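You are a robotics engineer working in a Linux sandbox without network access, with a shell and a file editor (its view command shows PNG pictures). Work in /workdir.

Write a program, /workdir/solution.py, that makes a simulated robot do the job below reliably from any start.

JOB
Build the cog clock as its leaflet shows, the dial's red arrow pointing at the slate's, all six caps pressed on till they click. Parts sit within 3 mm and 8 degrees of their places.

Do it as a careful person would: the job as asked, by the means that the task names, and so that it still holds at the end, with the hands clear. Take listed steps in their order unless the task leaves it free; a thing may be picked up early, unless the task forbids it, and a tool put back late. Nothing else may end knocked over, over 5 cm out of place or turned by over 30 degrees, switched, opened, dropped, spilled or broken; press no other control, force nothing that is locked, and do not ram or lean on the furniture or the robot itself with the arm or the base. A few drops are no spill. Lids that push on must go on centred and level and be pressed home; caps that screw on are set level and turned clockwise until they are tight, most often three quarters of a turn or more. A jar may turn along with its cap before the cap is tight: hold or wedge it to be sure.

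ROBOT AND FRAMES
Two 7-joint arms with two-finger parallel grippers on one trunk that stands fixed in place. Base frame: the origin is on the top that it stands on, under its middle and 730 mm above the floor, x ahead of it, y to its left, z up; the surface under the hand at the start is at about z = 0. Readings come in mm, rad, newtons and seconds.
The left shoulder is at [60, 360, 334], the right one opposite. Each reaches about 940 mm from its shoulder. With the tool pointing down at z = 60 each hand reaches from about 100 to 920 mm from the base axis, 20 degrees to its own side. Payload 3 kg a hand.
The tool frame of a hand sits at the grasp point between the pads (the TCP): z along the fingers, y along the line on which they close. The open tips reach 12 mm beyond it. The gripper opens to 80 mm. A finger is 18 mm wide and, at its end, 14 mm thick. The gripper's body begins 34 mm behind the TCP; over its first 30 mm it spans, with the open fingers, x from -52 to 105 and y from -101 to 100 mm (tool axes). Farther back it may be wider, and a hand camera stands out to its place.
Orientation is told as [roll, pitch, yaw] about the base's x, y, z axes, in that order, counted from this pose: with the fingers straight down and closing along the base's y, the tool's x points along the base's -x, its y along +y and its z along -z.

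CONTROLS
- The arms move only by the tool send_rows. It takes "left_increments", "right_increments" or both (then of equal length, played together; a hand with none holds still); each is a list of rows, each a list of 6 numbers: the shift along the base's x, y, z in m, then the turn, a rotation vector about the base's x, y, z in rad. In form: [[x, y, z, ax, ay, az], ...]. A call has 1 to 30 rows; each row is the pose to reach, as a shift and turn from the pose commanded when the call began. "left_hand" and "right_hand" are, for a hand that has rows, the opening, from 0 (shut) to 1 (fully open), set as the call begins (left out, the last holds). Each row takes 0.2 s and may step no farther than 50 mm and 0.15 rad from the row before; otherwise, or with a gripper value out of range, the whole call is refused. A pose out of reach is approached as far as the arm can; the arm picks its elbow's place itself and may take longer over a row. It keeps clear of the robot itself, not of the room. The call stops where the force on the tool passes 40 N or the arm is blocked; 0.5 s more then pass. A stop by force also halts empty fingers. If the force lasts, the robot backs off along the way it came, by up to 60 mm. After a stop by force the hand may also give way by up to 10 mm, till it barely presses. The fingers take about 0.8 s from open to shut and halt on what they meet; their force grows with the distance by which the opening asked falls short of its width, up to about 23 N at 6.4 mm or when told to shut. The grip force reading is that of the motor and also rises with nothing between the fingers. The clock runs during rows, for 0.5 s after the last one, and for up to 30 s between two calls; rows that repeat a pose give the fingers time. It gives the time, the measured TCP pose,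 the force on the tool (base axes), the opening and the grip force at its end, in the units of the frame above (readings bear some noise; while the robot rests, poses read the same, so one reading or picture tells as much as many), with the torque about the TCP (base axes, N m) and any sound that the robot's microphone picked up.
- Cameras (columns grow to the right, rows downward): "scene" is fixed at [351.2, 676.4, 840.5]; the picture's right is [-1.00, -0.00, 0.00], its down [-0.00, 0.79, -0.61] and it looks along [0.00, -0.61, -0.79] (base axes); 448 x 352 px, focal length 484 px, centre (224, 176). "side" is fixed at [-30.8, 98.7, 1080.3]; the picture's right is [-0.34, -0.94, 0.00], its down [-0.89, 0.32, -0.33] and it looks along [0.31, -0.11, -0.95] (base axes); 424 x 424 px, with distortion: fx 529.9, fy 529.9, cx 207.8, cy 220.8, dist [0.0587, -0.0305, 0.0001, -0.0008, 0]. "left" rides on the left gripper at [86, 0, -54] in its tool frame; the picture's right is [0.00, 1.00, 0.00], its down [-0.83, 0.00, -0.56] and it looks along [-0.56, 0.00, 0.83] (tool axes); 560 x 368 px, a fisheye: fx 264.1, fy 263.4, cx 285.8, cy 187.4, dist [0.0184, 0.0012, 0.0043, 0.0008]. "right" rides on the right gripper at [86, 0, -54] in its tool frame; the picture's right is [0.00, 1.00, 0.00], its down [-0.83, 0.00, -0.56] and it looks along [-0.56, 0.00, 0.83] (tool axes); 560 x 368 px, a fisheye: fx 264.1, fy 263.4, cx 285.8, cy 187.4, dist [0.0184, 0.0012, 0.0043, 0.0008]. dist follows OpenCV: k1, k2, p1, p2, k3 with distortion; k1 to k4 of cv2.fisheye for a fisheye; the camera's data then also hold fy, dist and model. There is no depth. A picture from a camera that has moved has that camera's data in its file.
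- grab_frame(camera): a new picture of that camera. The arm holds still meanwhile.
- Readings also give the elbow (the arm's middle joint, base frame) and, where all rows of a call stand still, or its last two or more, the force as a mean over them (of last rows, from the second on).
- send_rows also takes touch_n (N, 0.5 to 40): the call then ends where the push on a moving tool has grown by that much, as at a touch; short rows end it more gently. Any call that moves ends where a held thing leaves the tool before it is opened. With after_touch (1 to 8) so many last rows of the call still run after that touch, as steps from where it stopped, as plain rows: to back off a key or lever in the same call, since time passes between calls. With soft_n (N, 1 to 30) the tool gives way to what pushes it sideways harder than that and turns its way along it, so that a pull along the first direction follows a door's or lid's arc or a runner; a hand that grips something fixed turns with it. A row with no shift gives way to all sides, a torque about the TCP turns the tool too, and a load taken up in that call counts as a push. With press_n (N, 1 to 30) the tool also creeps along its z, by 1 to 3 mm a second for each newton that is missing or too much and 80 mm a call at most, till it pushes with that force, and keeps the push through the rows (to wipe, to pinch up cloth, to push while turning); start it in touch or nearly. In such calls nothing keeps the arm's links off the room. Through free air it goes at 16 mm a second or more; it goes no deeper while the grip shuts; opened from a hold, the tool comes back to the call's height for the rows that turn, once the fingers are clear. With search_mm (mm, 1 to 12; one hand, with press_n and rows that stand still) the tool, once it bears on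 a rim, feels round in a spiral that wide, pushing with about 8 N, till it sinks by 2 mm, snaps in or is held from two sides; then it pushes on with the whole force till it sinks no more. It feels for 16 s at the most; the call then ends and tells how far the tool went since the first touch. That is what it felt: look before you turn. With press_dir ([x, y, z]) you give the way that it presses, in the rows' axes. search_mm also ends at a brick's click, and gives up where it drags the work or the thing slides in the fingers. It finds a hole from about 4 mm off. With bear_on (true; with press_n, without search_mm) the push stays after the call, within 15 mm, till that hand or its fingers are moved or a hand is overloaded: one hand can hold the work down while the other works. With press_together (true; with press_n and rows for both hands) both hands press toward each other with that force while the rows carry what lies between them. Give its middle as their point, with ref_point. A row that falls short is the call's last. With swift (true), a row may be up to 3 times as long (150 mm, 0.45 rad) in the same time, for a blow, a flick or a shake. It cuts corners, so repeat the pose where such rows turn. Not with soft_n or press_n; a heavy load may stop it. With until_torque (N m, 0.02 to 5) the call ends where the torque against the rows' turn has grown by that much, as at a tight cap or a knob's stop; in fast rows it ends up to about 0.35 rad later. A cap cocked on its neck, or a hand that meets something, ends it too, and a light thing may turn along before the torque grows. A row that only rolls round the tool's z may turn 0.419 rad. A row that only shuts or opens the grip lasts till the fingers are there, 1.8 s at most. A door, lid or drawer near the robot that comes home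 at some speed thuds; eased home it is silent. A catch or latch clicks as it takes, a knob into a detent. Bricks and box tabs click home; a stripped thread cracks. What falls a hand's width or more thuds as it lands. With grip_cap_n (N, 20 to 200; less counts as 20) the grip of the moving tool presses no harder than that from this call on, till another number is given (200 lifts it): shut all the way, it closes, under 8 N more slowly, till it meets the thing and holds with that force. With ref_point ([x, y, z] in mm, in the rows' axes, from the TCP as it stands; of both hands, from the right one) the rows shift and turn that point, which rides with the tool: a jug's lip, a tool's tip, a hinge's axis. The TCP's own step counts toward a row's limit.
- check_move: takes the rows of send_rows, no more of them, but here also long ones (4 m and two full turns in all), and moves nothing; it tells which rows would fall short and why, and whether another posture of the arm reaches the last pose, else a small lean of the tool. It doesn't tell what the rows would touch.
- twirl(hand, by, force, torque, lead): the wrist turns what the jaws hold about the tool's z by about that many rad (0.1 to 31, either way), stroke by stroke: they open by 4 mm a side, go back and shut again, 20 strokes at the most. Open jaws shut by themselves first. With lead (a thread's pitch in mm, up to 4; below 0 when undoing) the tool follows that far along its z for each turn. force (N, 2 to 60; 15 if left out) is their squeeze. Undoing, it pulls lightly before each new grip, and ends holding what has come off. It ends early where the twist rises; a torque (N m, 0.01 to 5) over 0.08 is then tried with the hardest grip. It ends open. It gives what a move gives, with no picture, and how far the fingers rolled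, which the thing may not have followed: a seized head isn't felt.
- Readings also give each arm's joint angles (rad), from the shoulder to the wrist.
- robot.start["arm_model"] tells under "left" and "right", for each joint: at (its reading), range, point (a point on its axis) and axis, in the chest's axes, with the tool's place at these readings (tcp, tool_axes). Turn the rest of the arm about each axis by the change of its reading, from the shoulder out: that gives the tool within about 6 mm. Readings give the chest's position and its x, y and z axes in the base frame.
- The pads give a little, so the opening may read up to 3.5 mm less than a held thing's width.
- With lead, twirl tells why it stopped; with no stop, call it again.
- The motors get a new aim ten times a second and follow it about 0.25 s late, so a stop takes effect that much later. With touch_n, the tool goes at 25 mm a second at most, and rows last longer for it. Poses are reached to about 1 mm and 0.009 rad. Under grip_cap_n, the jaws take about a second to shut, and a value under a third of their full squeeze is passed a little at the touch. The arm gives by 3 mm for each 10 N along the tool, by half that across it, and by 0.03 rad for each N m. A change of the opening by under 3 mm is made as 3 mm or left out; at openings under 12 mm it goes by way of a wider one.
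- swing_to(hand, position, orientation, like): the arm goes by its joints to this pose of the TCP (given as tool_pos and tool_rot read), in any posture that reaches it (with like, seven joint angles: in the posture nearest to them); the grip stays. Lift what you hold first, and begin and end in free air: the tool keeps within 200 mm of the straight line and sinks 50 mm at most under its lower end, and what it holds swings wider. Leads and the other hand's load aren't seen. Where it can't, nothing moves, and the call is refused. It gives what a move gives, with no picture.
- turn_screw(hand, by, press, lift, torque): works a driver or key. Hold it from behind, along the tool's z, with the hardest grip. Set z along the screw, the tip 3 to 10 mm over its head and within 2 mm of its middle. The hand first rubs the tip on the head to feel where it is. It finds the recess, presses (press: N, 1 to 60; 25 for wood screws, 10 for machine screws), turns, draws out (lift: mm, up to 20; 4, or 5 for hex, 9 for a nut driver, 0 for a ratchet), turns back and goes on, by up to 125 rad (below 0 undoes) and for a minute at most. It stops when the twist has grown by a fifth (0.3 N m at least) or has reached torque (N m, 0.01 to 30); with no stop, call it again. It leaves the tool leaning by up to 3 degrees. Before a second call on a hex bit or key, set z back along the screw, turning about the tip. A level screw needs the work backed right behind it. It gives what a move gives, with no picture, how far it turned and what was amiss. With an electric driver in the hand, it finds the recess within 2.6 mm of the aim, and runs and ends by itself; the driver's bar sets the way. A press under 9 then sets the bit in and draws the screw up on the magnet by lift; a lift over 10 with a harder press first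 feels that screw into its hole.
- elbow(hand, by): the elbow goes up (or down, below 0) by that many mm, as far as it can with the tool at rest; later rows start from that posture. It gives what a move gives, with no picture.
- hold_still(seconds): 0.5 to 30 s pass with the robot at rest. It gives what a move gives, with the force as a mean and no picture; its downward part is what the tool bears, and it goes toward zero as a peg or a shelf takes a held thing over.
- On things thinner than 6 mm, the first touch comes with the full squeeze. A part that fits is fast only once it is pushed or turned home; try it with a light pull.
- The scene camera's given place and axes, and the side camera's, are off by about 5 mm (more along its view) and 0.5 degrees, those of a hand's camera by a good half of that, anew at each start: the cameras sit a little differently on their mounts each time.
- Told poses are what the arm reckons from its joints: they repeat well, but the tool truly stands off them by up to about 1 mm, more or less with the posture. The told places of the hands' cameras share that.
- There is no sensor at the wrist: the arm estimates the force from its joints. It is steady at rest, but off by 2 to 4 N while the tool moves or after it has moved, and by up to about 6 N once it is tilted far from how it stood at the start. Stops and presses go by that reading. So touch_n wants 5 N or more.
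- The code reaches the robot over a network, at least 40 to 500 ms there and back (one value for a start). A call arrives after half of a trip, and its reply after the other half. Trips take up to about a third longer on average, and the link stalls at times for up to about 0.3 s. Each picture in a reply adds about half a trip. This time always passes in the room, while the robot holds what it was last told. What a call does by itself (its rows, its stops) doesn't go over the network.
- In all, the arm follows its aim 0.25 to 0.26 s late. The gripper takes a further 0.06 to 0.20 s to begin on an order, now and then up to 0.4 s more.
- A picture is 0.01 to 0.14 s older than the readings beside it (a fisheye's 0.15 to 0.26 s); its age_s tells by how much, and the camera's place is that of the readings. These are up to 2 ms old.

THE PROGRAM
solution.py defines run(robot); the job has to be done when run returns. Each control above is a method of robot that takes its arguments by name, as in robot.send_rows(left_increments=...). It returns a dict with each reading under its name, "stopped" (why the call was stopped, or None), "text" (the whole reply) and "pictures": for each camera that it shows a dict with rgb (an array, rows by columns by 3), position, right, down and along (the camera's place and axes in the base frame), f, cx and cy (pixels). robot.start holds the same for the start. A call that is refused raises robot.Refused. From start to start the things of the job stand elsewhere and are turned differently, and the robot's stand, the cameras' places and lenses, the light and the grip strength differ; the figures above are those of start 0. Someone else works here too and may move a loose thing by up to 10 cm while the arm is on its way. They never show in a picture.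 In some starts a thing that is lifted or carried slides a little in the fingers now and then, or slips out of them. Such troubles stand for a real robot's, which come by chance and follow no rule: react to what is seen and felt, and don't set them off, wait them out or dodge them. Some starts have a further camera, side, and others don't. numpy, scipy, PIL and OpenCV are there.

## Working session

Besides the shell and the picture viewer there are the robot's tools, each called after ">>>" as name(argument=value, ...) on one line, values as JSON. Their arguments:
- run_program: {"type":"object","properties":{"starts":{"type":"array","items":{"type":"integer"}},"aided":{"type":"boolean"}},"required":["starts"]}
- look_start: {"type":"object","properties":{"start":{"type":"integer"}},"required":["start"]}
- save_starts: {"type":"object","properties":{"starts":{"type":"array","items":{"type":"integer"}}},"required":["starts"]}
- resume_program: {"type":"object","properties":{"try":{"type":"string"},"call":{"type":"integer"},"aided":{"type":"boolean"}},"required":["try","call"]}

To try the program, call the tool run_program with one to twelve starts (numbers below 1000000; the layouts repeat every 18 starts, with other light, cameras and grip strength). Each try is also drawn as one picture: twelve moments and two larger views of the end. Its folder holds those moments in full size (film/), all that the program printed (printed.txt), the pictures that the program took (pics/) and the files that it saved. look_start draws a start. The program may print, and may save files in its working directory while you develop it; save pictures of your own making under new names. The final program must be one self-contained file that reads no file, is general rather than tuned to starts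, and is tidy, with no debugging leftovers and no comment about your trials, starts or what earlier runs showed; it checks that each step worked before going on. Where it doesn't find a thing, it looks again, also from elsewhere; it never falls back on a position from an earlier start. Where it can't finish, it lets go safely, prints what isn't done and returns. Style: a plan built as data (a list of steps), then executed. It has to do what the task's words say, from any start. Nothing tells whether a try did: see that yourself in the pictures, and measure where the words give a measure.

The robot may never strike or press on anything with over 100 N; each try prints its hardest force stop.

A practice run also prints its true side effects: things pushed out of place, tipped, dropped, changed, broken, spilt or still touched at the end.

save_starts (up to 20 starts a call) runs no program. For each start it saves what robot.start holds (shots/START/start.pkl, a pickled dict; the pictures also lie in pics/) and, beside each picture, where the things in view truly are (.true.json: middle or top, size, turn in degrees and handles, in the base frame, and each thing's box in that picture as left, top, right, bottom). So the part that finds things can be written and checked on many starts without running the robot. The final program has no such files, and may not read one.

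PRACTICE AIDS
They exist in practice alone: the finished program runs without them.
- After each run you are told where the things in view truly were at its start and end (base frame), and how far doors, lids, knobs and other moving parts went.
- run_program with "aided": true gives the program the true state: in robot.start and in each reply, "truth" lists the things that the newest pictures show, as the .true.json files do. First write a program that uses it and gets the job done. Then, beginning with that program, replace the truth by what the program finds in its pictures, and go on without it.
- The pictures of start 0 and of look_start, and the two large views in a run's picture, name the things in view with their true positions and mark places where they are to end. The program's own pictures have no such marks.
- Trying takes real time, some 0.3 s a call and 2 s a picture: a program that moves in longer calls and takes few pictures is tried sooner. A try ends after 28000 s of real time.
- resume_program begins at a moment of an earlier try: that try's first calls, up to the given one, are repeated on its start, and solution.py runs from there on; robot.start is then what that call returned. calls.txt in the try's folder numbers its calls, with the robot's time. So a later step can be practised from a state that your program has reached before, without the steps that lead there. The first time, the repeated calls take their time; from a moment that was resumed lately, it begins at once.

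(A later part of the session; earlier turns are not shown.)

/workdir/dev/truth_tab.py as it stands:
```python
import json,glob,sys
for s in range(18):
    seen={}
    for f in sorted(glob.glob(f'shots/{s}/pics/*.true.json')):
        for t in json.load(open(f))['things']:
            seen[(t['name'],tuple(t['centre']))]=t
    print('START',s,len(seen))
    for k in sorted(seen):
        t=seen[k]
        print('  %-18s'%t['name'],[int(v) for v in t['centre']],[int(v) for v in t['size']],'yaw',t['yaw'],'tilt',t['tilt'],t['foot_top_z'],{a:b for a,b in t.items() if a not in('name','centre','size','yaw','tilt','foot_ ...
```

View /workdir/view/scenes0.png

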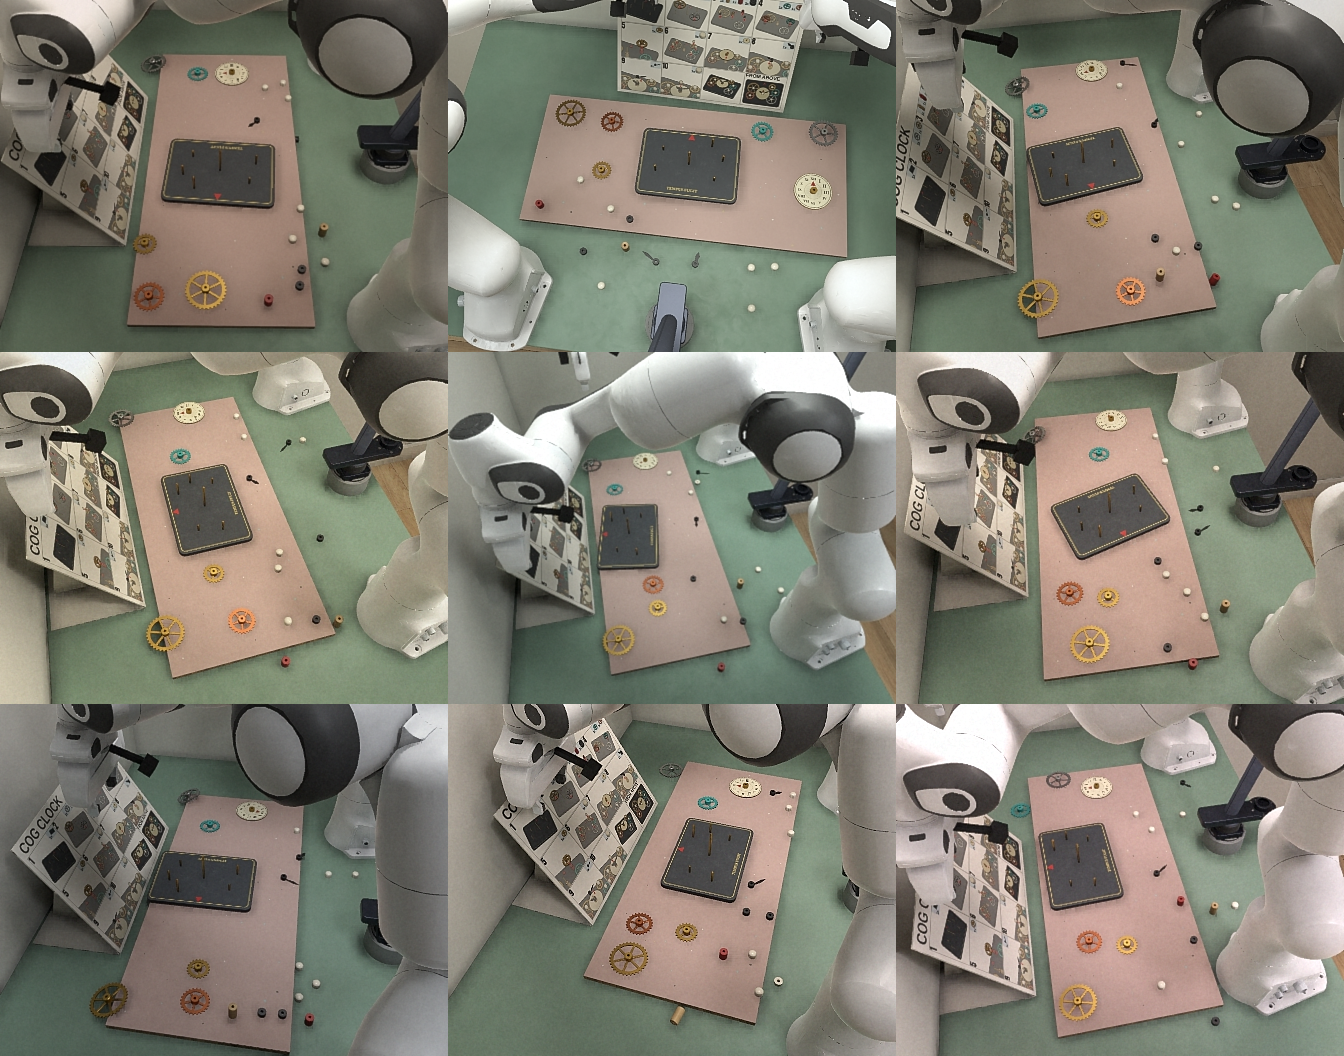

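View /workdir/view/scenes1.png

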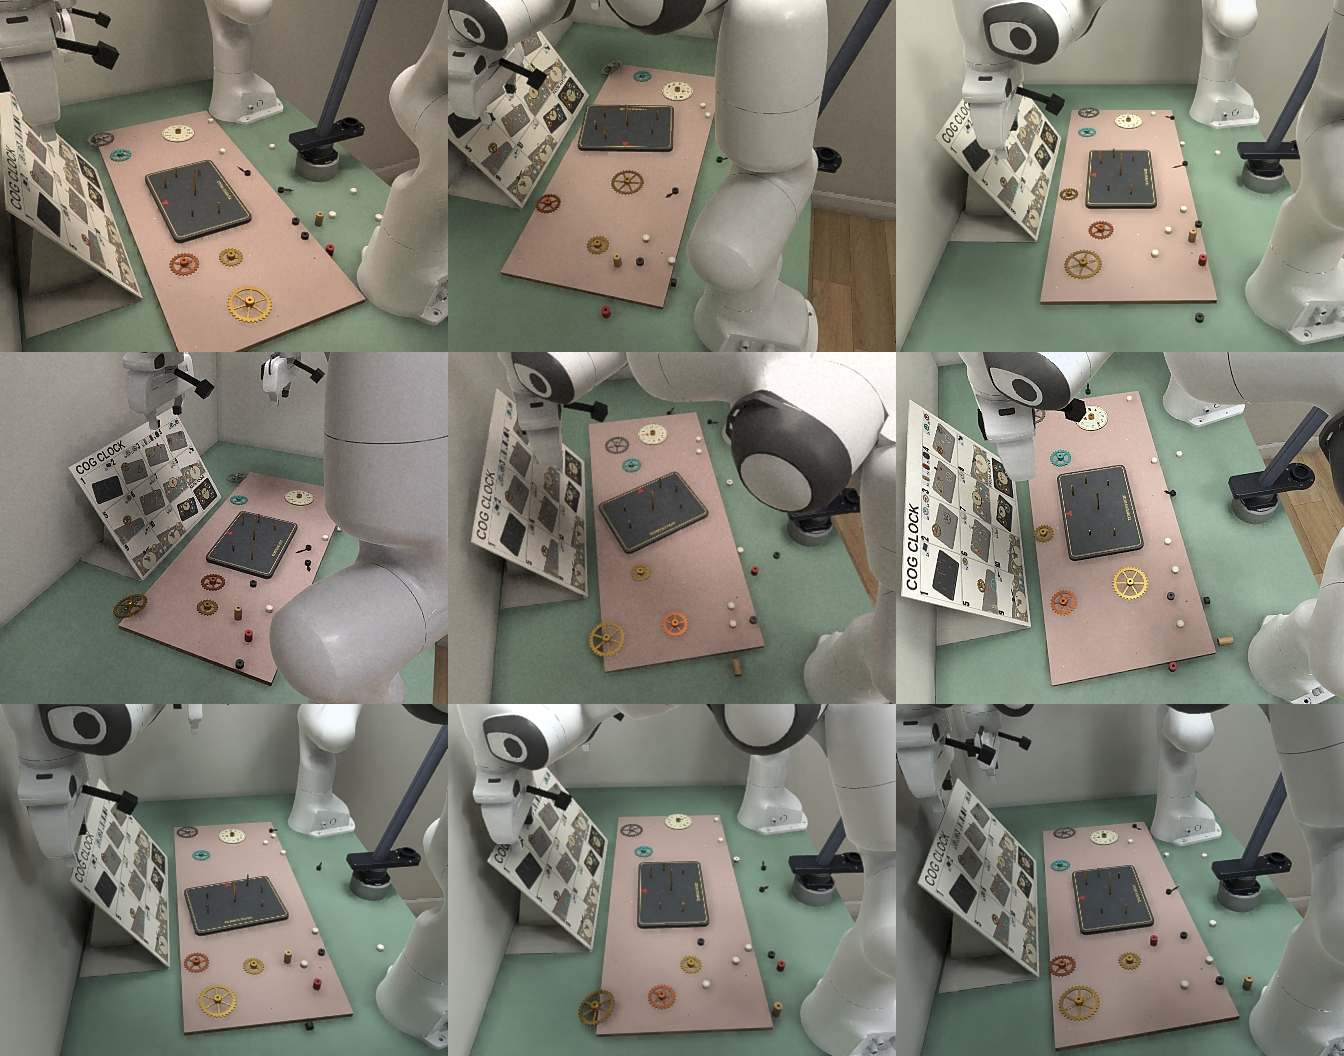

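```bash
cd /workdir; python3 dev/truth_tab.py | grep -v "tilt 0 " ; python3 dev/truth_tab.py | grep slate; python3 - <<'E'
import pickle,numpy as np
for s in range(18):
    d=pickle.load(open(f'shots/{s}/start.pkl','rb'))
    print(s,d['left_tool_pos'],d['left_tool_rot'],d['right_tool_pos'],d['right_tool_rot'],d['chest position'],list(d['pictures']), [ (round(p['f'],1),round(p['cx'],1),round(p['cy'],1)) for c,p in d['pictures'].items() if c in('left','right')], d['arm_model']['left']['point'][0])
E
```

```text
START 0 16
  big steel wheel    [543, -335, 13] [69, 69, 12] yaw -148.0 tilt 12 [-3.0, 29.0] 
  minute hand        [185, -56, 5] [15, 48, 9] yaw 90.0 tilt 90 [-6.0, 16.0] 
START 1 16
START 2 16
  big steel wheel    [533, -403, 15] [69, 69, 12] yaw 64.0 tilt 15 [-3.0, 33.0] 
  middle spacer      [179, 218, 12] [16, 16, 20] yaw 153.0 tilt 27 [-2.0, 26.0] 
START 3 16
START 4 16
START 5 16
  big steel wheel    [510, -338, 17] [69, 69, 12] yaw 80.0 tilt 19 [-2.0, 35.0] 
START 6 16
  big brass wheel    [532, 219, 15] [75, 75, 12] yaw 61.0 tilt 14 [-3.0, 34.0] 
  big steel wheel    [522, -458, 18] [69, 69, 12] yaw -172.0 tilt 21 [-2.0, 37.0] 
START 7 16
  pearl cap          [160, 255, 6] [16, 16, 12] yaw 13.0 tilt 180 [0.0, 12.0] 
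  tall spacer        [324, 373, 8] [16, 16, 30] yaw -12.0 tilt 90 [-2.0, 17.0] 
START 8 16
START 9 16
  hour hand          [112, 46, 5] [15, 37, 9] yaw -128.0 tilt 180 [0.0, 9.0] 
START 10 16
  big steel wheel    [523, -344, 17] [69, 69, 12] yaw -45.0 tilt 20 [-5.0, 40.0] 
  short spacer       [182, 313, 8] [16, 16, 10] yaw 94.0 tilt 90 [-2.0, 17.0] 
START 11 16
START 12 16
  big brass wheel    [530, 214, 16] [75, 75, 12] yaw -177.0 tilt 15 [0.0, 32.0] 
  big steel wheel    [551, -424, 12] [69, 69, 12] yaw -35.0 tilt 11 [-2.0, 27.0] 
START 13 16
  pearl cap          [156, -177, 6] [16, 16, 12] yaw -134.0 tilt 180 [0.0, 12.0] 
  tall spacer        [257, 304, 8] [16, 16, 30] yaw -4.0 tilt 90 [-3.0, 19.0] 
START 14 16
  hour hand          [187, -69, 16] [15, 37, 9] yaw -89.0 tilt 43 [0.0, 32.0] 
  short spacer       [177, 210, 8] [16, 16, 10] yaw -88.0 tilt 90 [-2.0, 17.0] 
  tall spacer        [164, 300, 8] [16, 16, 30] yaw 88.0 tilt 90 [-3.0, 19.0] 
START 15 16
  short spacer       [282, 384, 8] [16, 16, 10] yaw -179.0 tilt 90 [-2.0, 17.0] 
START 16 16
  big brass wheel    [525, 315, 17] [75, 75, 12] yaw 86.0 tilt 17 [-1.0, 34.0] 
  pearl cap          [173, -138, 6] [16, 16, 12] yaw 169.0 tilt 180 [0.0, 12.0] 
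START 17 16
  slate plaque       [361, 34, 52] [236, 170, 80] yaw -4.0 tilt 0 [12.0, 92.0] 
  slate plaque       [365, 0, 52] [236, 170, 80] yaw -90.0 tilt 0 [12.0, 92.0] 
  slate plaque       [391, -102, 52] [236, 170, 80] yaw 8.0 tilt 0 [12.0, 92.0] 
  slate plaque       [365, 0, 52] [236, 170, 80] yaw -90.0 tilt 0 [12.0, 92.0] 
  slate plaque       [424, -15, 52] [236, 170, 80] yaw -100.0 tilt 0 [12.0, 92.0] 
  slate plaque       [344, -32, 52] [236, 170, 80] yaw 19.0 tilt 0 [12.0, 92.0] 
  slate plaque       [412, -117, 52] [236, 170, 80] yaw 1.0 tilt 0 [12.0, 92.0] 
  slate plaque       [357, -22, 52] [236, 170, 80] yaw -91.0 tilt 0 [12.0, 92.0] 
  slate plaque       [371, 19, 52] [236, 170, 80] yaw -88.0 tilt 0 [12.0, 92.0] 
  slate plaque       [315, 0, 52] [236, 170, 80] yaw -90.0 tilt 0 [12.0, 92.0] 
  slate plaque       [397, -93, 52] [236, 170, 80] yaw 12.0 tilt 0 [12.0, 92.0] 
  slate plaque       [365, 0, 52] [236, 170, 80] yaw -90.0 tilt 0 [12.0, 92.0] 
  slate plaque       [365, -100, 52] [236, 170, 80] yaw -90.0 tilt 0 [12.0, 92.0] 
  slate plaque       [371, -111, 52] [236, 170, 80] yaw -159.0 tilt 0 [12.0, 92.0] 
  slate plaque       [365, -50, 52] [236, 170, 80] yaw -90.0 tilt 0 [12.0, 92.0] 
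  slate plaque       [375, 34, 52] [236, 170, 80] yaw -172.0 tilt 0 [12.0, 92.0] 
  slate plaque       [365, 0, 52] [236, 170, 80] yaw -90.0 tilt 0 [12.0, 92.0] 
  slate plaque       [315, -50, 52] [236, 170, 80] yaw -90.0 tilt 0 [12.0, 92.0] 
0 [624.2, 120.3, 256.6] [0.0, 0.0, 0.0] [504.5, -358.4, 324.8] [0.0, 0.0, 0.0] [0.0, -0.0, 334.2] ['scene', 'right', 'left', 'side'] [(264.1, 285.8, 187.4), (264.1, 285.8, 187.4)] [60.0, 360.0, 0.0]
1 [573.7, 143.2, 331.9] [-0.002, 0.0, -0.002] [540.9, -277.5, 302.9] [0.0, 0.0, 0.002] [0.2, 0.1, 334.1] ['scene', 'right', 'left', 'side'] [(264.1, 285.8, 187.4), (264.1, 285.8, 187.4)] [60.0, 360.0, 0.0]
2 [587.3, -58.9, 319.7] [0.0, 0.0, 0.0] [434.1, -513.5, 254.8] [0.0, -0.002, 0.0] [-0.1, -0.0, 334.1] ['scene', 'right', 'left', 'side'] [(264.1, 285.8, 187.4), (264.1, 285.8, 187.4)] [60.0, 360.0, 0.0]
3 [641.7, 116.2, 324.9] [0.0, 0.0, 0.0] [529.5, -317.1, 322.3] [0.0, -0.001, 0.0] [-0.1, 0.2, 333.9] ['scene', 'right', 'left', 'side'] [(264.1, 285.8, 187.4), (264.1, 285.8, 187.4)] [60.0, 360.0, 0.0]
4 [639.1, 161.2, 259.9] [0.0, 0.0, 0.0] [478.5, -329.0, 342.7] [-0.007, 0.002, 0.005] [0.0, 0.0, 334.1] ['scene', 'right', 'left', 'side'] [(264.1, 285.8, 187.4), (264.1, 285.8, 187.4)] [60.0, 360.0, 0.0]
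5 [573.7, 128.7, 316.7] [0.0, 0.0, 0.002] [560.2, -248.2, 331.2] [0.0, 0.0, 0.0] [0.0, 0.2, 334.0] ['scene', 'right', 'left', 'side'] [(264.1, 285.8, 187.4), (264.1, 285.8, 187.4)] [60.0, 360.0, 0.0]
6 [571.6, -21.0, 303.7] [0.0, 0.0, 0.002] [358.3, -469.0, 304.2] [0.0, 0.002, 0.002] [-0.0, 0.0, 333.8] ['scene', 'right', 'left', 'side'] [(264.1, 285.8, 187.4), (264.1, 285.8, 187.4)] [60.0, 360.0, 0.0]
7 [643.3, 119.3, 252.1] [0.0, 0.003, 0.0] [545.6, -304.9, 282.6] [0.0, -0.002, 0.002] [0.0, 0.0, 334.1] ['scene', 'right', 'left', 'side'] [(264.1, 285.8, 187.4), (264.1, 285.8, 187.4)] [60.0, 360.0, 0.0]
8 [592.6, 205.5, 294.4] [0.0, 0.002, 0.0] [623.8, -301.8, 293.4] [0.0, 0.0, 0.0] [-0.1, -0.0, 334.2] ['scene', 'right', 'left', 'side'] [(264.1, 285.8, 187.4), (264.1, 285.8, 187.4)] [60.0, 360.0, 0.0]
9 [572.0, 146.5, 355.2] [0.0, 0.0, -0.002] [500.4, -294.4, 264.8] [0.002, 0.002, 0.002] [-0.2, 0.0, 333.9] ['scene', 'right', 'left', 'side'] [(264.1, 285.8, 187.4), (264.1, 285.8, 187.4)] [60.0, 360.0, 0.0]
10 [562.8, 150.4, 257.4] [0.0, 0.002, 0.003] [507.2, -291.4, 265.2] [-0.002, 0.0, 0.003] [-0.1, -0.1, 334.0] ['scene', 'right', 'left', 'side'] [(264.1, 285.8, 187.4), (264.1, 285.8, 187.4)] [60.0, 360.0, 0.0]
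11 [577.0, 188.9, 256.5] [0.0, -0.002, 0.0] [576.4, -311.1, 279.4] [0.0, 0.0, 0.0] [-0.1, -0.0, 334.1] ['scene', 'right', 'left', 'side'] [(264.1, 285.8, 187.4), (264.1, 285.8, 187.4)] [60.0, 360.0, 0.0]
12 [545.0, -21.3, 350.5] [0.002, -0.002, -0.002] [401.2, -361.9, 308.3] [-0.002, 0.002, 0.0] [0.0, -0.1, 334.1] ['scene', 'right', 'left', 'side'] [(264.1, 285.8, 187.4), (264.1, 285.8, 187.4)] [60.0, 360.0, 0.0]
13 [550.4, -101.7, 281.5] [0.002, 0.002, 0.002] [389.6, -564.4, 346.6] [-0.002, 0.003, 0.0] [0.0, 0.1, 334.1] ['scene', 'right', 'left', 'side'] [(264.1, 285.8, 187.4), (264.1, 285.8, 187.4)] [60.0, 360.0, 0.0]
14 [485.3, -1.1, 331.5] [0.0, 0.0, 0.002] [484.1, -500.1, 333.5] [0.0, 0.0, 0.0] [0.0, -0.0, 334.0] ['scene', 'right', 'left', 'side'] [(264.1, 285.8, 187.4), (264.1, 285.8, 187.4)] [60.0, 360.0, 0.0]
15 [669.6, 199.5, 334.9] [0.0, 0.0, 0.0] [440.7, -345.1, 350.0] [0.0, 0.0, 0.0] [-0.1, 0.1, 334.0] ['scene', 'right', 'left', 'side'] [(264.1, 285.8, 187.4), (264.1, 285.8, 187.4)] [60.0, 360.0, 0.0]
16 [669.8, 53.7, 249.7] [0.0, 0.0, 0.0] [581.5, -354.6, 275.2] [0.0, 0.002, 0.0] [0.0, 0.1, 334.1] ['scene', 'right', 'left', 'side'] [(264.1, 285.8, 187.4), (264.1, 285.8, 187.4)] [60.0, 360.0, 0.0]
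17 [625.7, -36.7, 324.4] [-0.002, -0.002, 0.0] [573.2, -359.3, 240.7] [0.0, -0.002, 0.002] [-0.0, -0.1, 334.0] ['scene', 'right', 'left', 'side'] [(264.1, 285.8, 187.4), (264.1, 285.8, 187.4)] [60.0, 360.0, 0.0]
```

>>> look_start(start=1)

```text
time: 0.0
left_tool_pos: [573.7, 143.2, 331.9]
left_tool_rot: [-0.002, 0.0, -0.002]
left_contact_force: [0.0, 0.0, 0.0]
left_torque: [0.0, 0.0, 0.0]
left_gripper_width: 79.9
left_grasp_force: 0.1
left_joint angles: [0.309, 0.031, 0.091, 2.032, -0.002, 1.079, 0.4]
left_elbow: [145.0, 325.1, 647.1]
right_tool_pos: [540.9, -277.5, 302.9]
right_tool_rot: [0.0, 0.0, 0.002]
right_contact_force: [0.0, 0.0, 0.0]
right_torque: [0.0, 0.0, 0.0]
right_gripper_width: 79.9
right_grasp_force: 0.1
right_joint angles: [0.075, -0.145, 0.093, 2.314, 0.016, 0.97, 0.155]
right_elbow: [95.1, -350.0, 658.9]
chest position: [0.2, 0.1, 334.1]
chest axes: [[1.0, 0.0004, 0.0], [-0.0004, 1.0, 0.0], [0.0, 0.0, 1.0]]
pictures: runs/002_start1/pics/000_scene.png, runs/002_start1/pics/000_right.png, runs/002_start1/pics/000_left.png, runs/002_start1/pics/000_side.png
```

```bash
cd /workdir; python3 - <<'E'
from PIL import Image
a=Image.open('runs/002_start1/pics/000_scene.png'); b=Image.open('runs/002_start1/pics/000_side.png')
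W=Image.new('RGB',(448*2+424*2,848))
W.paste(a.resize((896,704),Image.LANCZOS),(0,0)); W.paste(b.resize((848,848),Image.LANCZOS),(896,0)); W.save('view/a.png')
ims=[Image.open(f'shots/{s}/pics/000_left.png') for s in range(18)]
W=Image.new('RGB',(560*3,368*3))
for i,s in enumerate([1,2,3,5,6,7,9,14,17]): W.paste(ims[s].rotate(180),((i%3)*560,(i//3)*368))
W.save('view/b.png')
E
```

```text
(no output)
```

View /workdir/view/a.png

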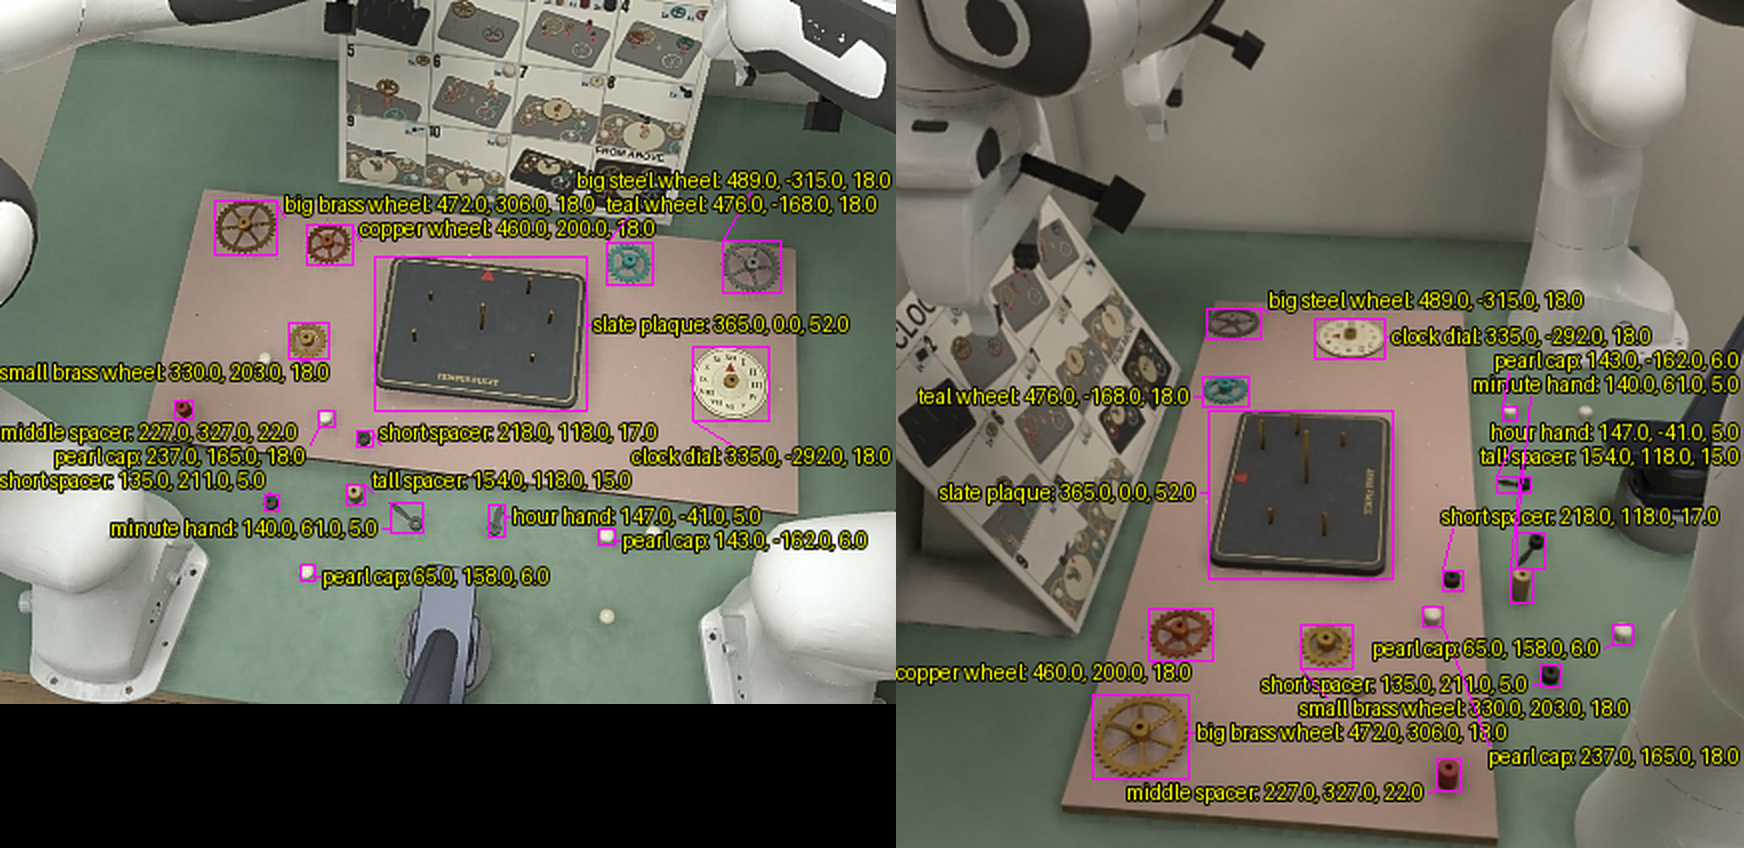

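View /workdir/view/b.png

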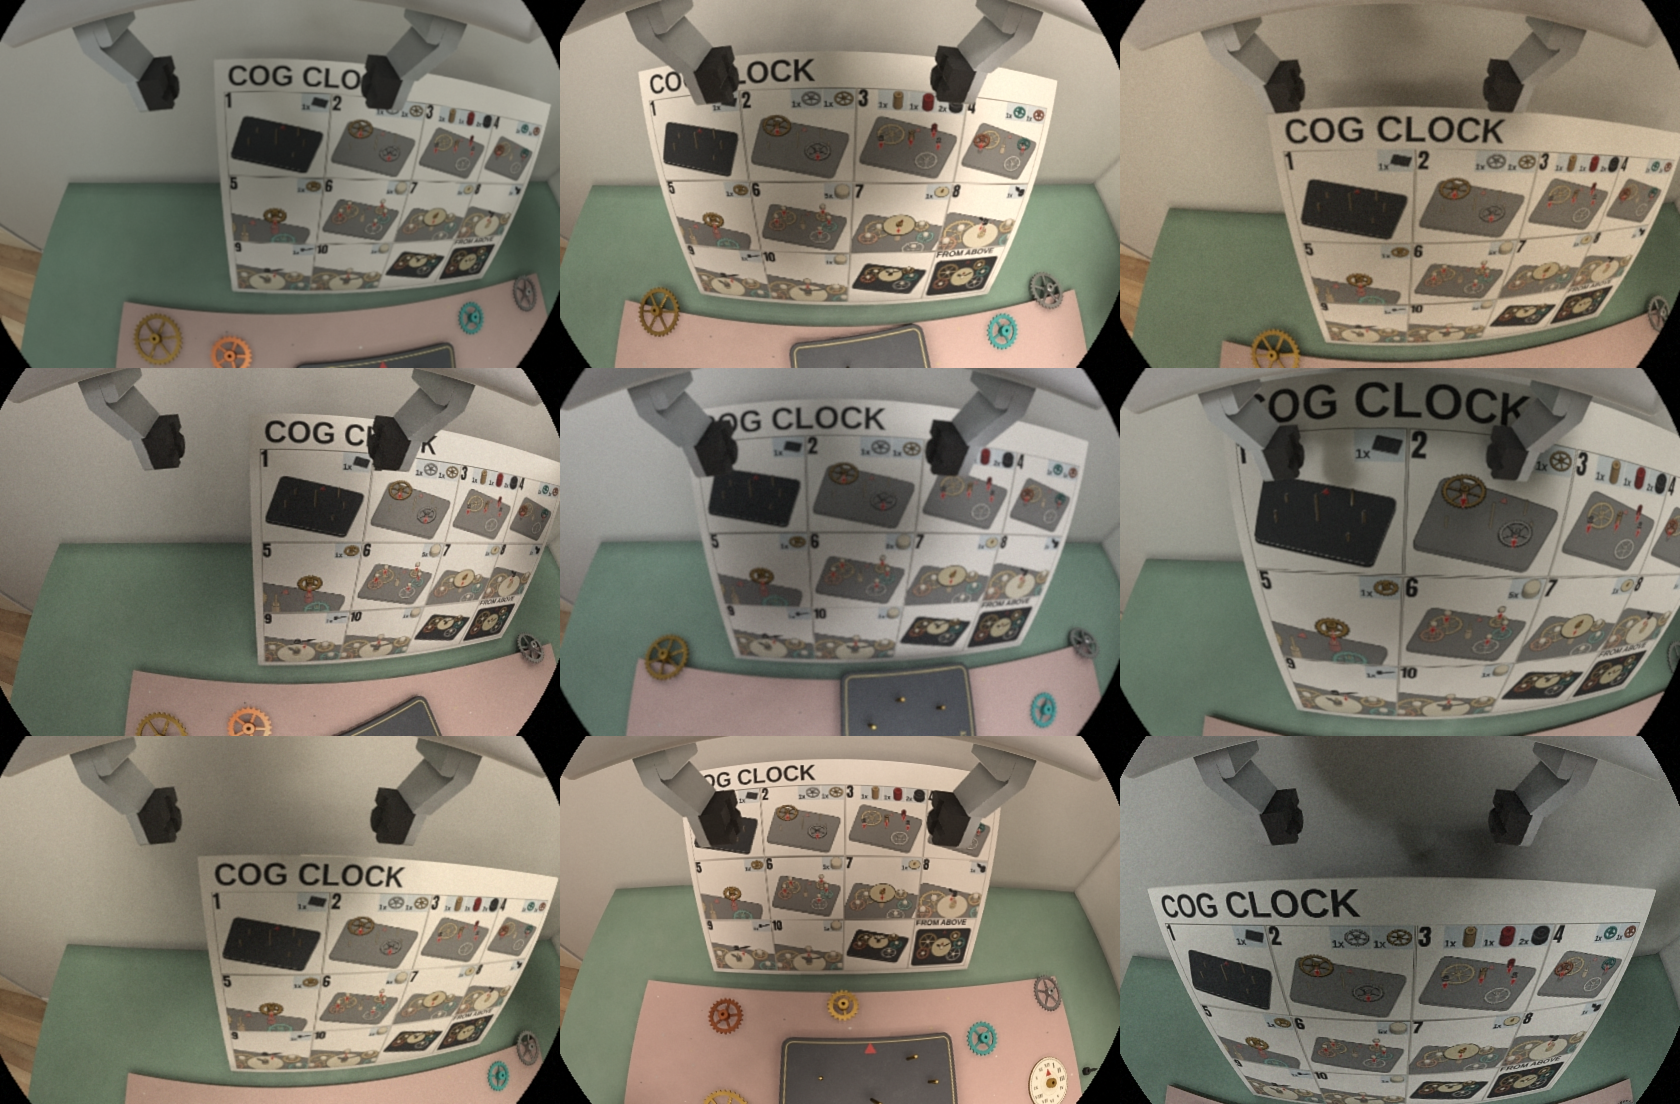

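```bash
cd /workdir; cat > dev/geo.py <<'E'
import numpy as np, cv2, json, pickle
from scipy.spatial.transform import Rotation as Rot
R0=np.diag([-1.,1.,-1.])
class Cam:
    def __init__(s,p):
        s.rgb=p.get('rgb'); s.pos=np.array(p['position'],float)
        R=np.array([p['right'],p['down'],p['along']],float)
        u,_,v=np.linalg.svd(R); s.R=u@v
        s.fx=p['f']; s.fy=p.get('fy',p['f']); s.cx=p['cx']; s.cy=p['cy']
        s.model=p.get('model'); s.d=np.array(p.get('dist',[0,0,0,0,0]),float)
    def proj(s,P):
        P=np.asarray(P,float); q=(P-s.pos)@s.R.T
        x,y,z=q[...,0],q[...,1],q[...,2]
        if s.model=='fisheye':
            r=np.hypot(x,y)+1e-12; t=np.arctan2(r,z); t2=t*t
            td=t*(1+t2*(s.d[0]+t2*(s.d[1]+t2*(s.d[2]+t2*s.d[3]))))
            a,b=x/r*td,y/r*td
        else:
            a,b=x/z,y/z; r2=a*a+b*b; k1,k2,p1,p2,k3=s.d
            g=1+r2*(k1+r2*(k2+r2*k3))
            a,b=a*g+2*p1*a*b+p2*(r2+2*a*a), b*g+p1*(r2+2*b*b)+2*p2*a*b
        return np.stack([s.cx+s.fx*a,s.cy+s.fy*b],-1)
    def ray(s,px):
        px=np.asarray(px,float); a=(px[...,0]-s.cx)/s.fx; b=(px[...,1]-s.cy)/s.fy
        if s.model=='fisheye':
            td=np.hypot(a,b)+1e-12; t=td.copy()
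            for _ in range(12):
                t2=t*t; t=td/(1+t2*(s.d[0]+t2*(s.d[1]+t2*(s.d[2]+t2*s.d[3]))))
            q=np.stack([a/td*np.sin(t),b/td*np.sin(t),np.cos(t)],-1)
        else:
            x,y=a.copy(),b.copy(); k1,k2,p1,p2,k3=s.d
            for _ in range(10):
                r2=x*x+y*y; g=1+r2*(k1+r2*(k2+r2*k3))
                x,y=(a-2*p1*x*y-p2*(r2+2*x*x))/g,(b-p1*(r2+2*y*y)-2*p2*x*y)/g
            q=np.stack([x,y,np.ones_like(x)],-1); q/=np.linalg.norm(q,axis=-1,keepdims=True)
        return q@s.R
    def hit(s,px,z):
        d=s.ray(px); return s.pos+d*((z-s.pos[2])/d[...,2])[...,None]
def load(path):
    p=json.load(open(path+'.json')); p['rgb']=cv2.imread(path+'.png')[...,::-1].copy(); return Cam(p)
def tri(cams,pxs):
    A=np.zeros((3,3));b=np.zeros(3)
    for c,p in zip(cams,pxs):
        d=c.ray(np.array(p,float)); M=np.eye(3)-np.outer(d,d); A+=M; b+=M@c.pos
    return np.linalg.solve(A,b)
E
cat > dev/mot.py <<'E'
import numpy as np, pickle
from scipy.spatial.transform import Rotation as Rot
R0=np.diag([-1.,1.,-1.])
def rpy(r,p,y): return Rot.from_euler('xyz',[r,p,y]).as_matrix()@R0
class M:
    def __init__(s,robot): s.r=robot; s.last=robot.start
    def pose(s,h): return np.array(s.last[h+'_tool_pos']),rpy(*s.last[h+'_tool_rot'])
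    def go(s,h,pos,R=None,grip=None,step=40,hold=1,**kw):
        p,Rc=s.pose(h); d=(np.array(pos,float)-p); w=np.zeros(3) if R is None else Rot.from_matrix(R@Rc.T).as_rotvec()
        n=int(max(1,np.ceil(np.linalg.norm(d)/step),np.ceil(np.linalg.norm(w)/0.14)))
        rows=[list(map(float,list(d*(i+1)/n/1000)+list(w*(i+1)/n))) for i in range(n)]
        rows+= [rows[-1]]*min(hold,30-n)
        a={h+'_increments':rows}
        if grip is not None: a[h+'_hand']=grip
        s.last=s.r.send_rows(**a,**kw)
        p2,R2=s.pose(h)
        print(h,'go',np.round(pos,1),'->',p2,'rot',s.last[h+'_tool_rot'],'F',s.last[h+'_contact_force'],'w',s.last[h+'_gripper_width'],s.last[h+'_grasp_force'],'stop',s.last['stopped'],'t',s.last['time'],list(s.last.get('pictures',{})))
        return s.last
    def pic(s,c):
        o=s.r.grab_frame(camera=c); return o
E
python3 - <<'E'
import sys; sys.path.insert(0,'dev')
from geo import *
sc=load('shots/1/pics/000_scene'); l=load('shots/1/pics/000_left'); sd=load('shots/1/pics/000_side')
print(sc.hit([169,91],0),sc.hit([336,111],0))
print(l.hit([559-233,367-291],0),l.hit([559-490,367-278],0))
print(tri([l,sd],[[559-215,367-60],[-5,130]]))
print(tri([l,sd],[[559-550,367-104],[75,97]]))
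print(sd.hit([90,317],0))
E
```

```text
[550.2473446  196.50290064   0.        ] [ 545.16555055 -228.53166587    0.        ]
[554.14025453 200.15155467   0.        ] [ 5.35459436e+02 -2.44794275e+02 -5.68434189e-14]
[635.20698971 170.30895108 333.55129271]
[601.74167341 -53.6754526  314.51376768]
[558.72719071 198.25582058   0.        ]
```

```bash
cd /workdir; (cat dev/mot.py; cat <<'E'
def run(robot):
    m=M(robot)
    print(robot.start['text'])
    o=m.go('right',[400,-450,300]); print(o['text']); print(o.keys())
    m.go('left',[560,0,300],rpy(0,-0.25,0)); o=m.pic('left'); print(o['text']); print(o.keys())
    m.go('left',[520,-100,250],rpy(0,-0.25,0)); m.pic('left')
    m.go('left',[520,100,250],rpy(0,-0.25,0)); m.pic('left')
    m.go('left',[400,0,200],rpy(0,0.3,0)); m.pic('left')
    m.go('left',[380,0,130],rpy(0,0.0,0)); m.pic('left')
    m.go('left',[300,0,130],rpy(0,0.0,0)); m.pic('left')
    m.go('left',[200,150,130],rpy(0,0.0,0)); m.pic('left')
    m.pic('scene')
E
) > solution.py
```

```text
(no output)
```

>>> run_program(starts=[1], aided=true)

```text
start 1: the program ran to its end; ended at 20 s after 16 calls; force stops 0; side effects: none; picture: runs/003_start1/film.png
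truly, at the start (base frame, mm): slate plaque middle [365.0, 0.0, 52.0], turned -90.0 degrees; big brass wheel middle [472.0, 306.0, 18.0], turned 164.0 degrees; copper wheel middle [460.0, 200.0, 18.0], turned -90.0 degrees; short spacer middle [135.0, 211.0, 5.0], turned -165.0 degrees; big steel wheel middle [489.0, -315.0, 18.0], turned -92.0 degrees; teal wheel middle [476.0, -168.0, 18.0], turned 128.0 degrees; short spacer middle [218.0, 118.0, 17.0], turned 50.0 degrees; small brass wheel middle [330.0, 203.0, 18.0], turned -180.0 degrees; middle spacer middle [227.0, 327.0, 22.0], turned -142.0 degrees; tall spacer middle [154.0, 118.0, 15.0], turned 146.0 degrees; clock dial middle [335.0, -292.0, 18.0], turned -90.0 degrees; hour hand middle [147.0, -41.0, 5.0], turned -101.0 degrees; minute hand middle [140.0, 61.0, 5.0], turned -33.0 degrees; pearl cap middle [237.0, 165.0, 18.0], turned -90.0 degrees; pearl cap middle [143.0, -162.0, 6.0], turned 113.0 degrees; pearl cap middle [65.0, 158.0, 6.0], turned 98.0 degrees
truly, at the end (base frame, mm): slate plaque middle [365.0, 0.0, 52.0], turned -90.0 degrees; big brass wheel middle [472.0, 306.0, 18.0], turned 164.0 degrees; copper wheel middle [460.0, 200.0, 18.0], turned -90.0 degrees; short spacer middle [135.0, 211.0, 5.0], turned -165.0 degrees; big steel wheel middle [489.0, -315.0, 18.0], turned -92.0 degrees; teal wheel middle [476.0, -168.0, 18.0], turned 128.0 degrees; short spacer middle [218.0, 118.0, 17.0], turned 50.0 degrees; small brass wheel middle [330.0, 203.0, 18.0], turned -180.0 degrees; middle spacer middle [227.0, 327.0, 22.0], turned -142.0 degrees; tall spacer middle [154.0, 118.0, 15.0], turned 146.0 degrees; clock dial middle [335.0, -292.0, 18.0], turned -90.0 degrees;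 hour hand middle [147.0, -41.0, 5.0], turned -101.0 degrees; minute hand middle [140.0, 61.0, 5.0], turned -33.0 degrees; pearl cap middle [237.0, 165.0, 18.0], turned -90.0 degrees; pearl cap middle [143.0, -162.0, 6.0], turned 113.0 degrees; pearl cap middle [65.0, 158.0, 6.0], turned 98.0 degrees
 [0.075, -0.145, 0.093, 2.314, 0.016, 0.97, 0.155]
right_elbow: [95.1, -350.0, 658.9]
chest position: [0.2, 0.1, 334.1]
chest axes: [[1.0, 0.0004, 0.0], [-0.0004, 1.0, 0.0], [0.0, 0.0, 1.0]]
right go [ 400 -450  300] -> [ 399.6 -450.4  299.7] rot [0.0, 0.0, 0.002] F [0.8, -0.9, -0.5] w 79.9 0.0 stop None t 2.2 []
time: 2.2
left_tool_pos: [573.6, 142.9, 331.7]
left_tool_rot: [-0.002, 0.0, -0.002]
left_contact_force: [-0.7, -0.8, -1.1]
left_torque: [0.14, -0.31, -0.14]
left_gripper_width: 79.9
left_grasp_force: 0.0
left_joint angles: [0.309, 0.03, 0.091, 2.033, -0.002, 1.079, 0.4]
left_elbow: [145.0, 325.1, 647.1]
right_tool_pos: [399.6, -450.4, 299.7]
right_tool_rot: [0.0, 0.0, 0.002]
right_contact_force: [0.8, -0.9, -0.5]
right_torque: [0.1, 0.03, -0.06]
right_gripper_width: 79.9
right_grasp_force: 0.0
right_joint angles: [-0.11, -0.588, -0.148, 2.719, -0.096, 1.007, -0.183]
right_elbow: [-47.9, -360.0, 641.9]
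right joints allow a turn about the tool's z of: [3.142, -4.189]
chest position: [0.2, 0.1, 334.1]
chest axes: [[1.0, -0.0001, 0.0], [0.0001, 1.0, 0.0], [0.0, 0.0, 1.0]]
dict_keys(['stopped', 'text', 'time', 'left_tool_pos', 'left_tool_rot', 'left_contact_force', 'left_torque', 'left_gripper_width', 'left_grasp_force', 'left_joint angles', 'left_elbow', 'right_tool_pos', 'right_tool_rot', 'right_contact_force', 'right_torque', 'right_gripper_width', 'right_grasp_force', 'right_joint angles', 'right_elbow', "right joints allow a turn about the tool's z of", 'chest position', 'chest axes', 'truth', 'pictures'])
left go [560   0 300] -> [5.600e+02 1.000e-01 3.002e+02] rot [-0.002, -0.25, 0.0] F [0.9, 0.2, 0.0] w 79.9 0.0 stop None t 4.0 []
taken
dict_keys(['stopped', 'text', 'taken', 'truth', 'pictures'])
left go [ 520 -100  250] -> [ 520.1 -100.3  249.7] rot [0.004, -0.249, 0.0] F [0.5, -0.5, -1.3] w 79.9 0.0 stop None t 6.2 []
left go [520 100 250] -> [520.1 100.6 250.5] rot [-0.004, -0.251, 0.0] F [0.2, -1.1, -0.7] w 79.9 0.0 stop None t 8.9 []
left go [400   0 200] -> [400.   -0.4 199.4] rot [0.002, 0.303, 0.0] F [1.2, -1.4, 1.3] w 79.9 0.1 stop None t 11.4 []
left go [380   0 130] -> [3.801e+02 2.000e-01 1.299e+02] rot [-0.002, -0.002, 0.003] F [-1.3, -1.5, 0.6] w 79.9 0.1 stop None t 13.5 []
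left go [300   0 130] -> [2.999e+02 2.000e-01 1.308e+02] rot [0.005, -0.002, -0.004] F [-0.4, -0.4, -0.3] w 79.9 0.1 stop None t 15.6 []
left go [200 150 130] -> [205.4 142.1 129.2] rot [-0.002, -0.002, 0.005] F [0.4, -1.7, 1.2] w 79.9 0.1 stop None t 19.2 []
```

```bash
cd /workdir; ls runs/003_start1 runs/003_start1/pics; cat runs/003_start1/calls.txt; python3 - <<'E'
from PIL import Image
import glob
fs=sorted(glob.glob('runs/003_start1/pics/*left.png'))
print(fs)
fs=fs[-7:]
W=Image.new('RGB',(560*3,368*3))
for i,f in enumerate(fs): W.paste(Image.open(f).rotate(180),((i%3)*560,(i//3)*368))
W.save('view/b.png')
E
```

```text
runs/003_start1:
calls.txt
film
film.png
pics
printed.txt
solution.py

runs/003_start1/pics:
000_left.json
000_left.png
000_right.json
000_right.png
000_scene.json
000_scene.png
000_side.json
000_side.png
003_left.json
003_left.png
006_left.json
006_left.png
008_left.json
008_left.png
011_left.json
011_left.png
013_left.json
013_left.png
015_left.json
015_left.png
018_left.json
018_left.png
019_scene.json
019_scene.png
1 2.2 s send_rows
2 4.0 s send_rows
3 4.3 s grab_frame
4 6.2 s send_rows
5 6.5 s grab_frame
6 8.9 s send_rows
7 9.2 s grab_frame
8 11.4 s send_rows
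9 11.7 s grab_frame
10 13.5 s send_rows
11 13.8 s grab_frame
12 15.6 s send_rows
13 15.9 s grab_frame
14 19.2 s send_rows
15 19.5 s grab_frame
16 19.9 s grab_frame
['runs/003_start1/pics/000_left.png', 'runs/003_start1/pics/003_left.png', 'runs/003_start1/pics/006_left.png', 'runs/003_start1/pics/008_left.png', 'runs/003_start1/pics/011_left.png', 'runs/003_start1/pics/013_left.png', 'runs/003_start1/pics/015_left.png', 'runs/003_start1/pics/018_left.png']
```

View /workdir/view/b.png

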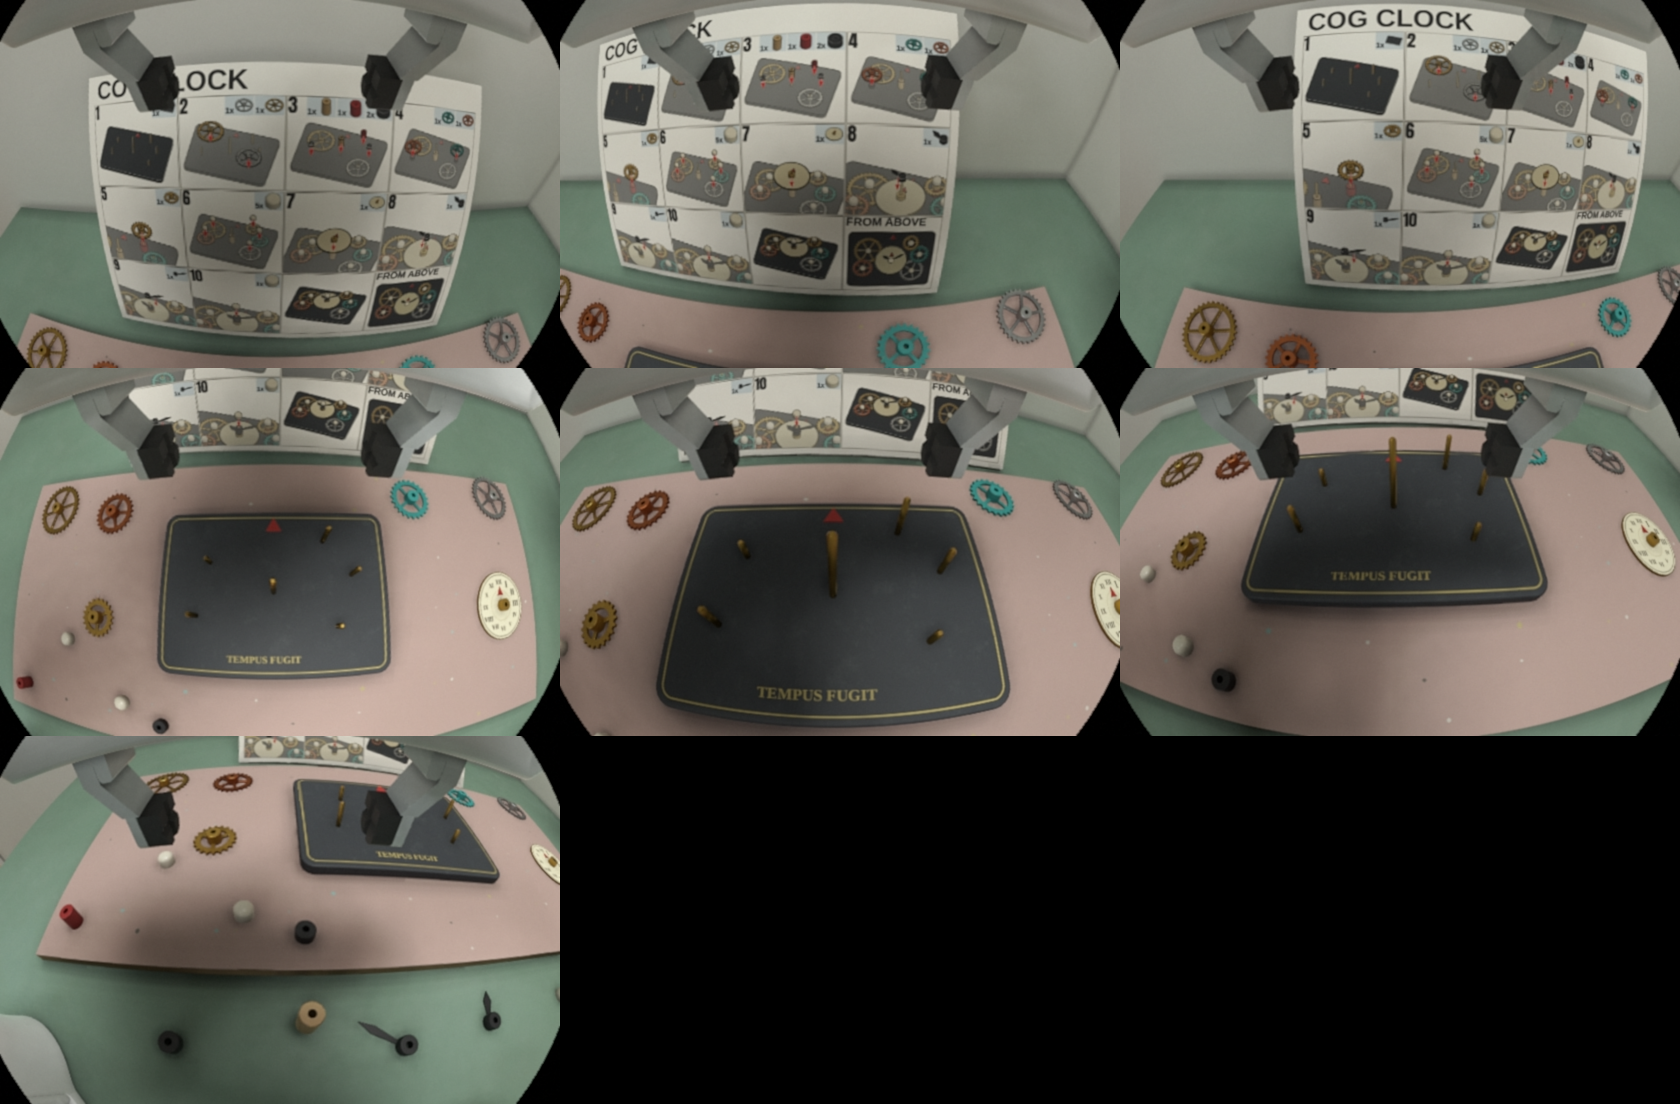

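```bash
cd /workdir; python3 - <<'E'
import sys; sys.path.insert(0,'dev')
from geo import *
d='runs/003_start1/pics/'
a,b,c=[load(d+n+'_left') for n in('003','006','008')]
f=lambda x,y:[559-x,367-y]
print('TL',tri([a,b,c],[f(89,78),f(600-560,45),f(1297-1120,10)]))
print('TR',tri([a,b,c],[f(482,86),f(958-560,14),f(1647-1120,51)]))
print('BL',tri([a,b,c],[f(122,317),f(622-560,266),f(1305-1120,284)]))
print('BR',tri([a,b,c],[f(437,325),f(937-560,293),f(1617-1120,274)]))
E
```

```text
TL [703.62625237 197.26561449 263.32874909]
TR [ 686.97055083 -223.24561345  265.53219409]
BL [555.67189522 204.39351031  -2.98472795]
BR [ 5.39122097e+02 -2.21342255e+02 -3.75920248e-01]
```

```bash
cd /workdir; (cat dev/mot.py; cat <<'E'
def run(robot):
    m=M(robot)
    m.go('right',[400,-500,300])
    BL=np.array([555.7,204.4,-2]);BR=np.array([539.1,-221.3,-2]);TL=np.array([703.6,197.3,264.4])
    R=rpy(0,-0.47,0); al=R@np.array([-.56,0,.83]); off=R@np.array([86,0,-54.])
    m.go('left',[560,150,260],R)
    for i,v in enumerate([0.73,0.45,0.17]):
        for u in [0.13,0.38,0.62,0.87][::(1 if i%2==0 else -1)]:
            P=BL+(BR-BL)*u+(TL-BL)*v
            m.go('left',P-al*130-off,R); m.pic('left')
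E
) > solution.py
```

```text
(no output)
```

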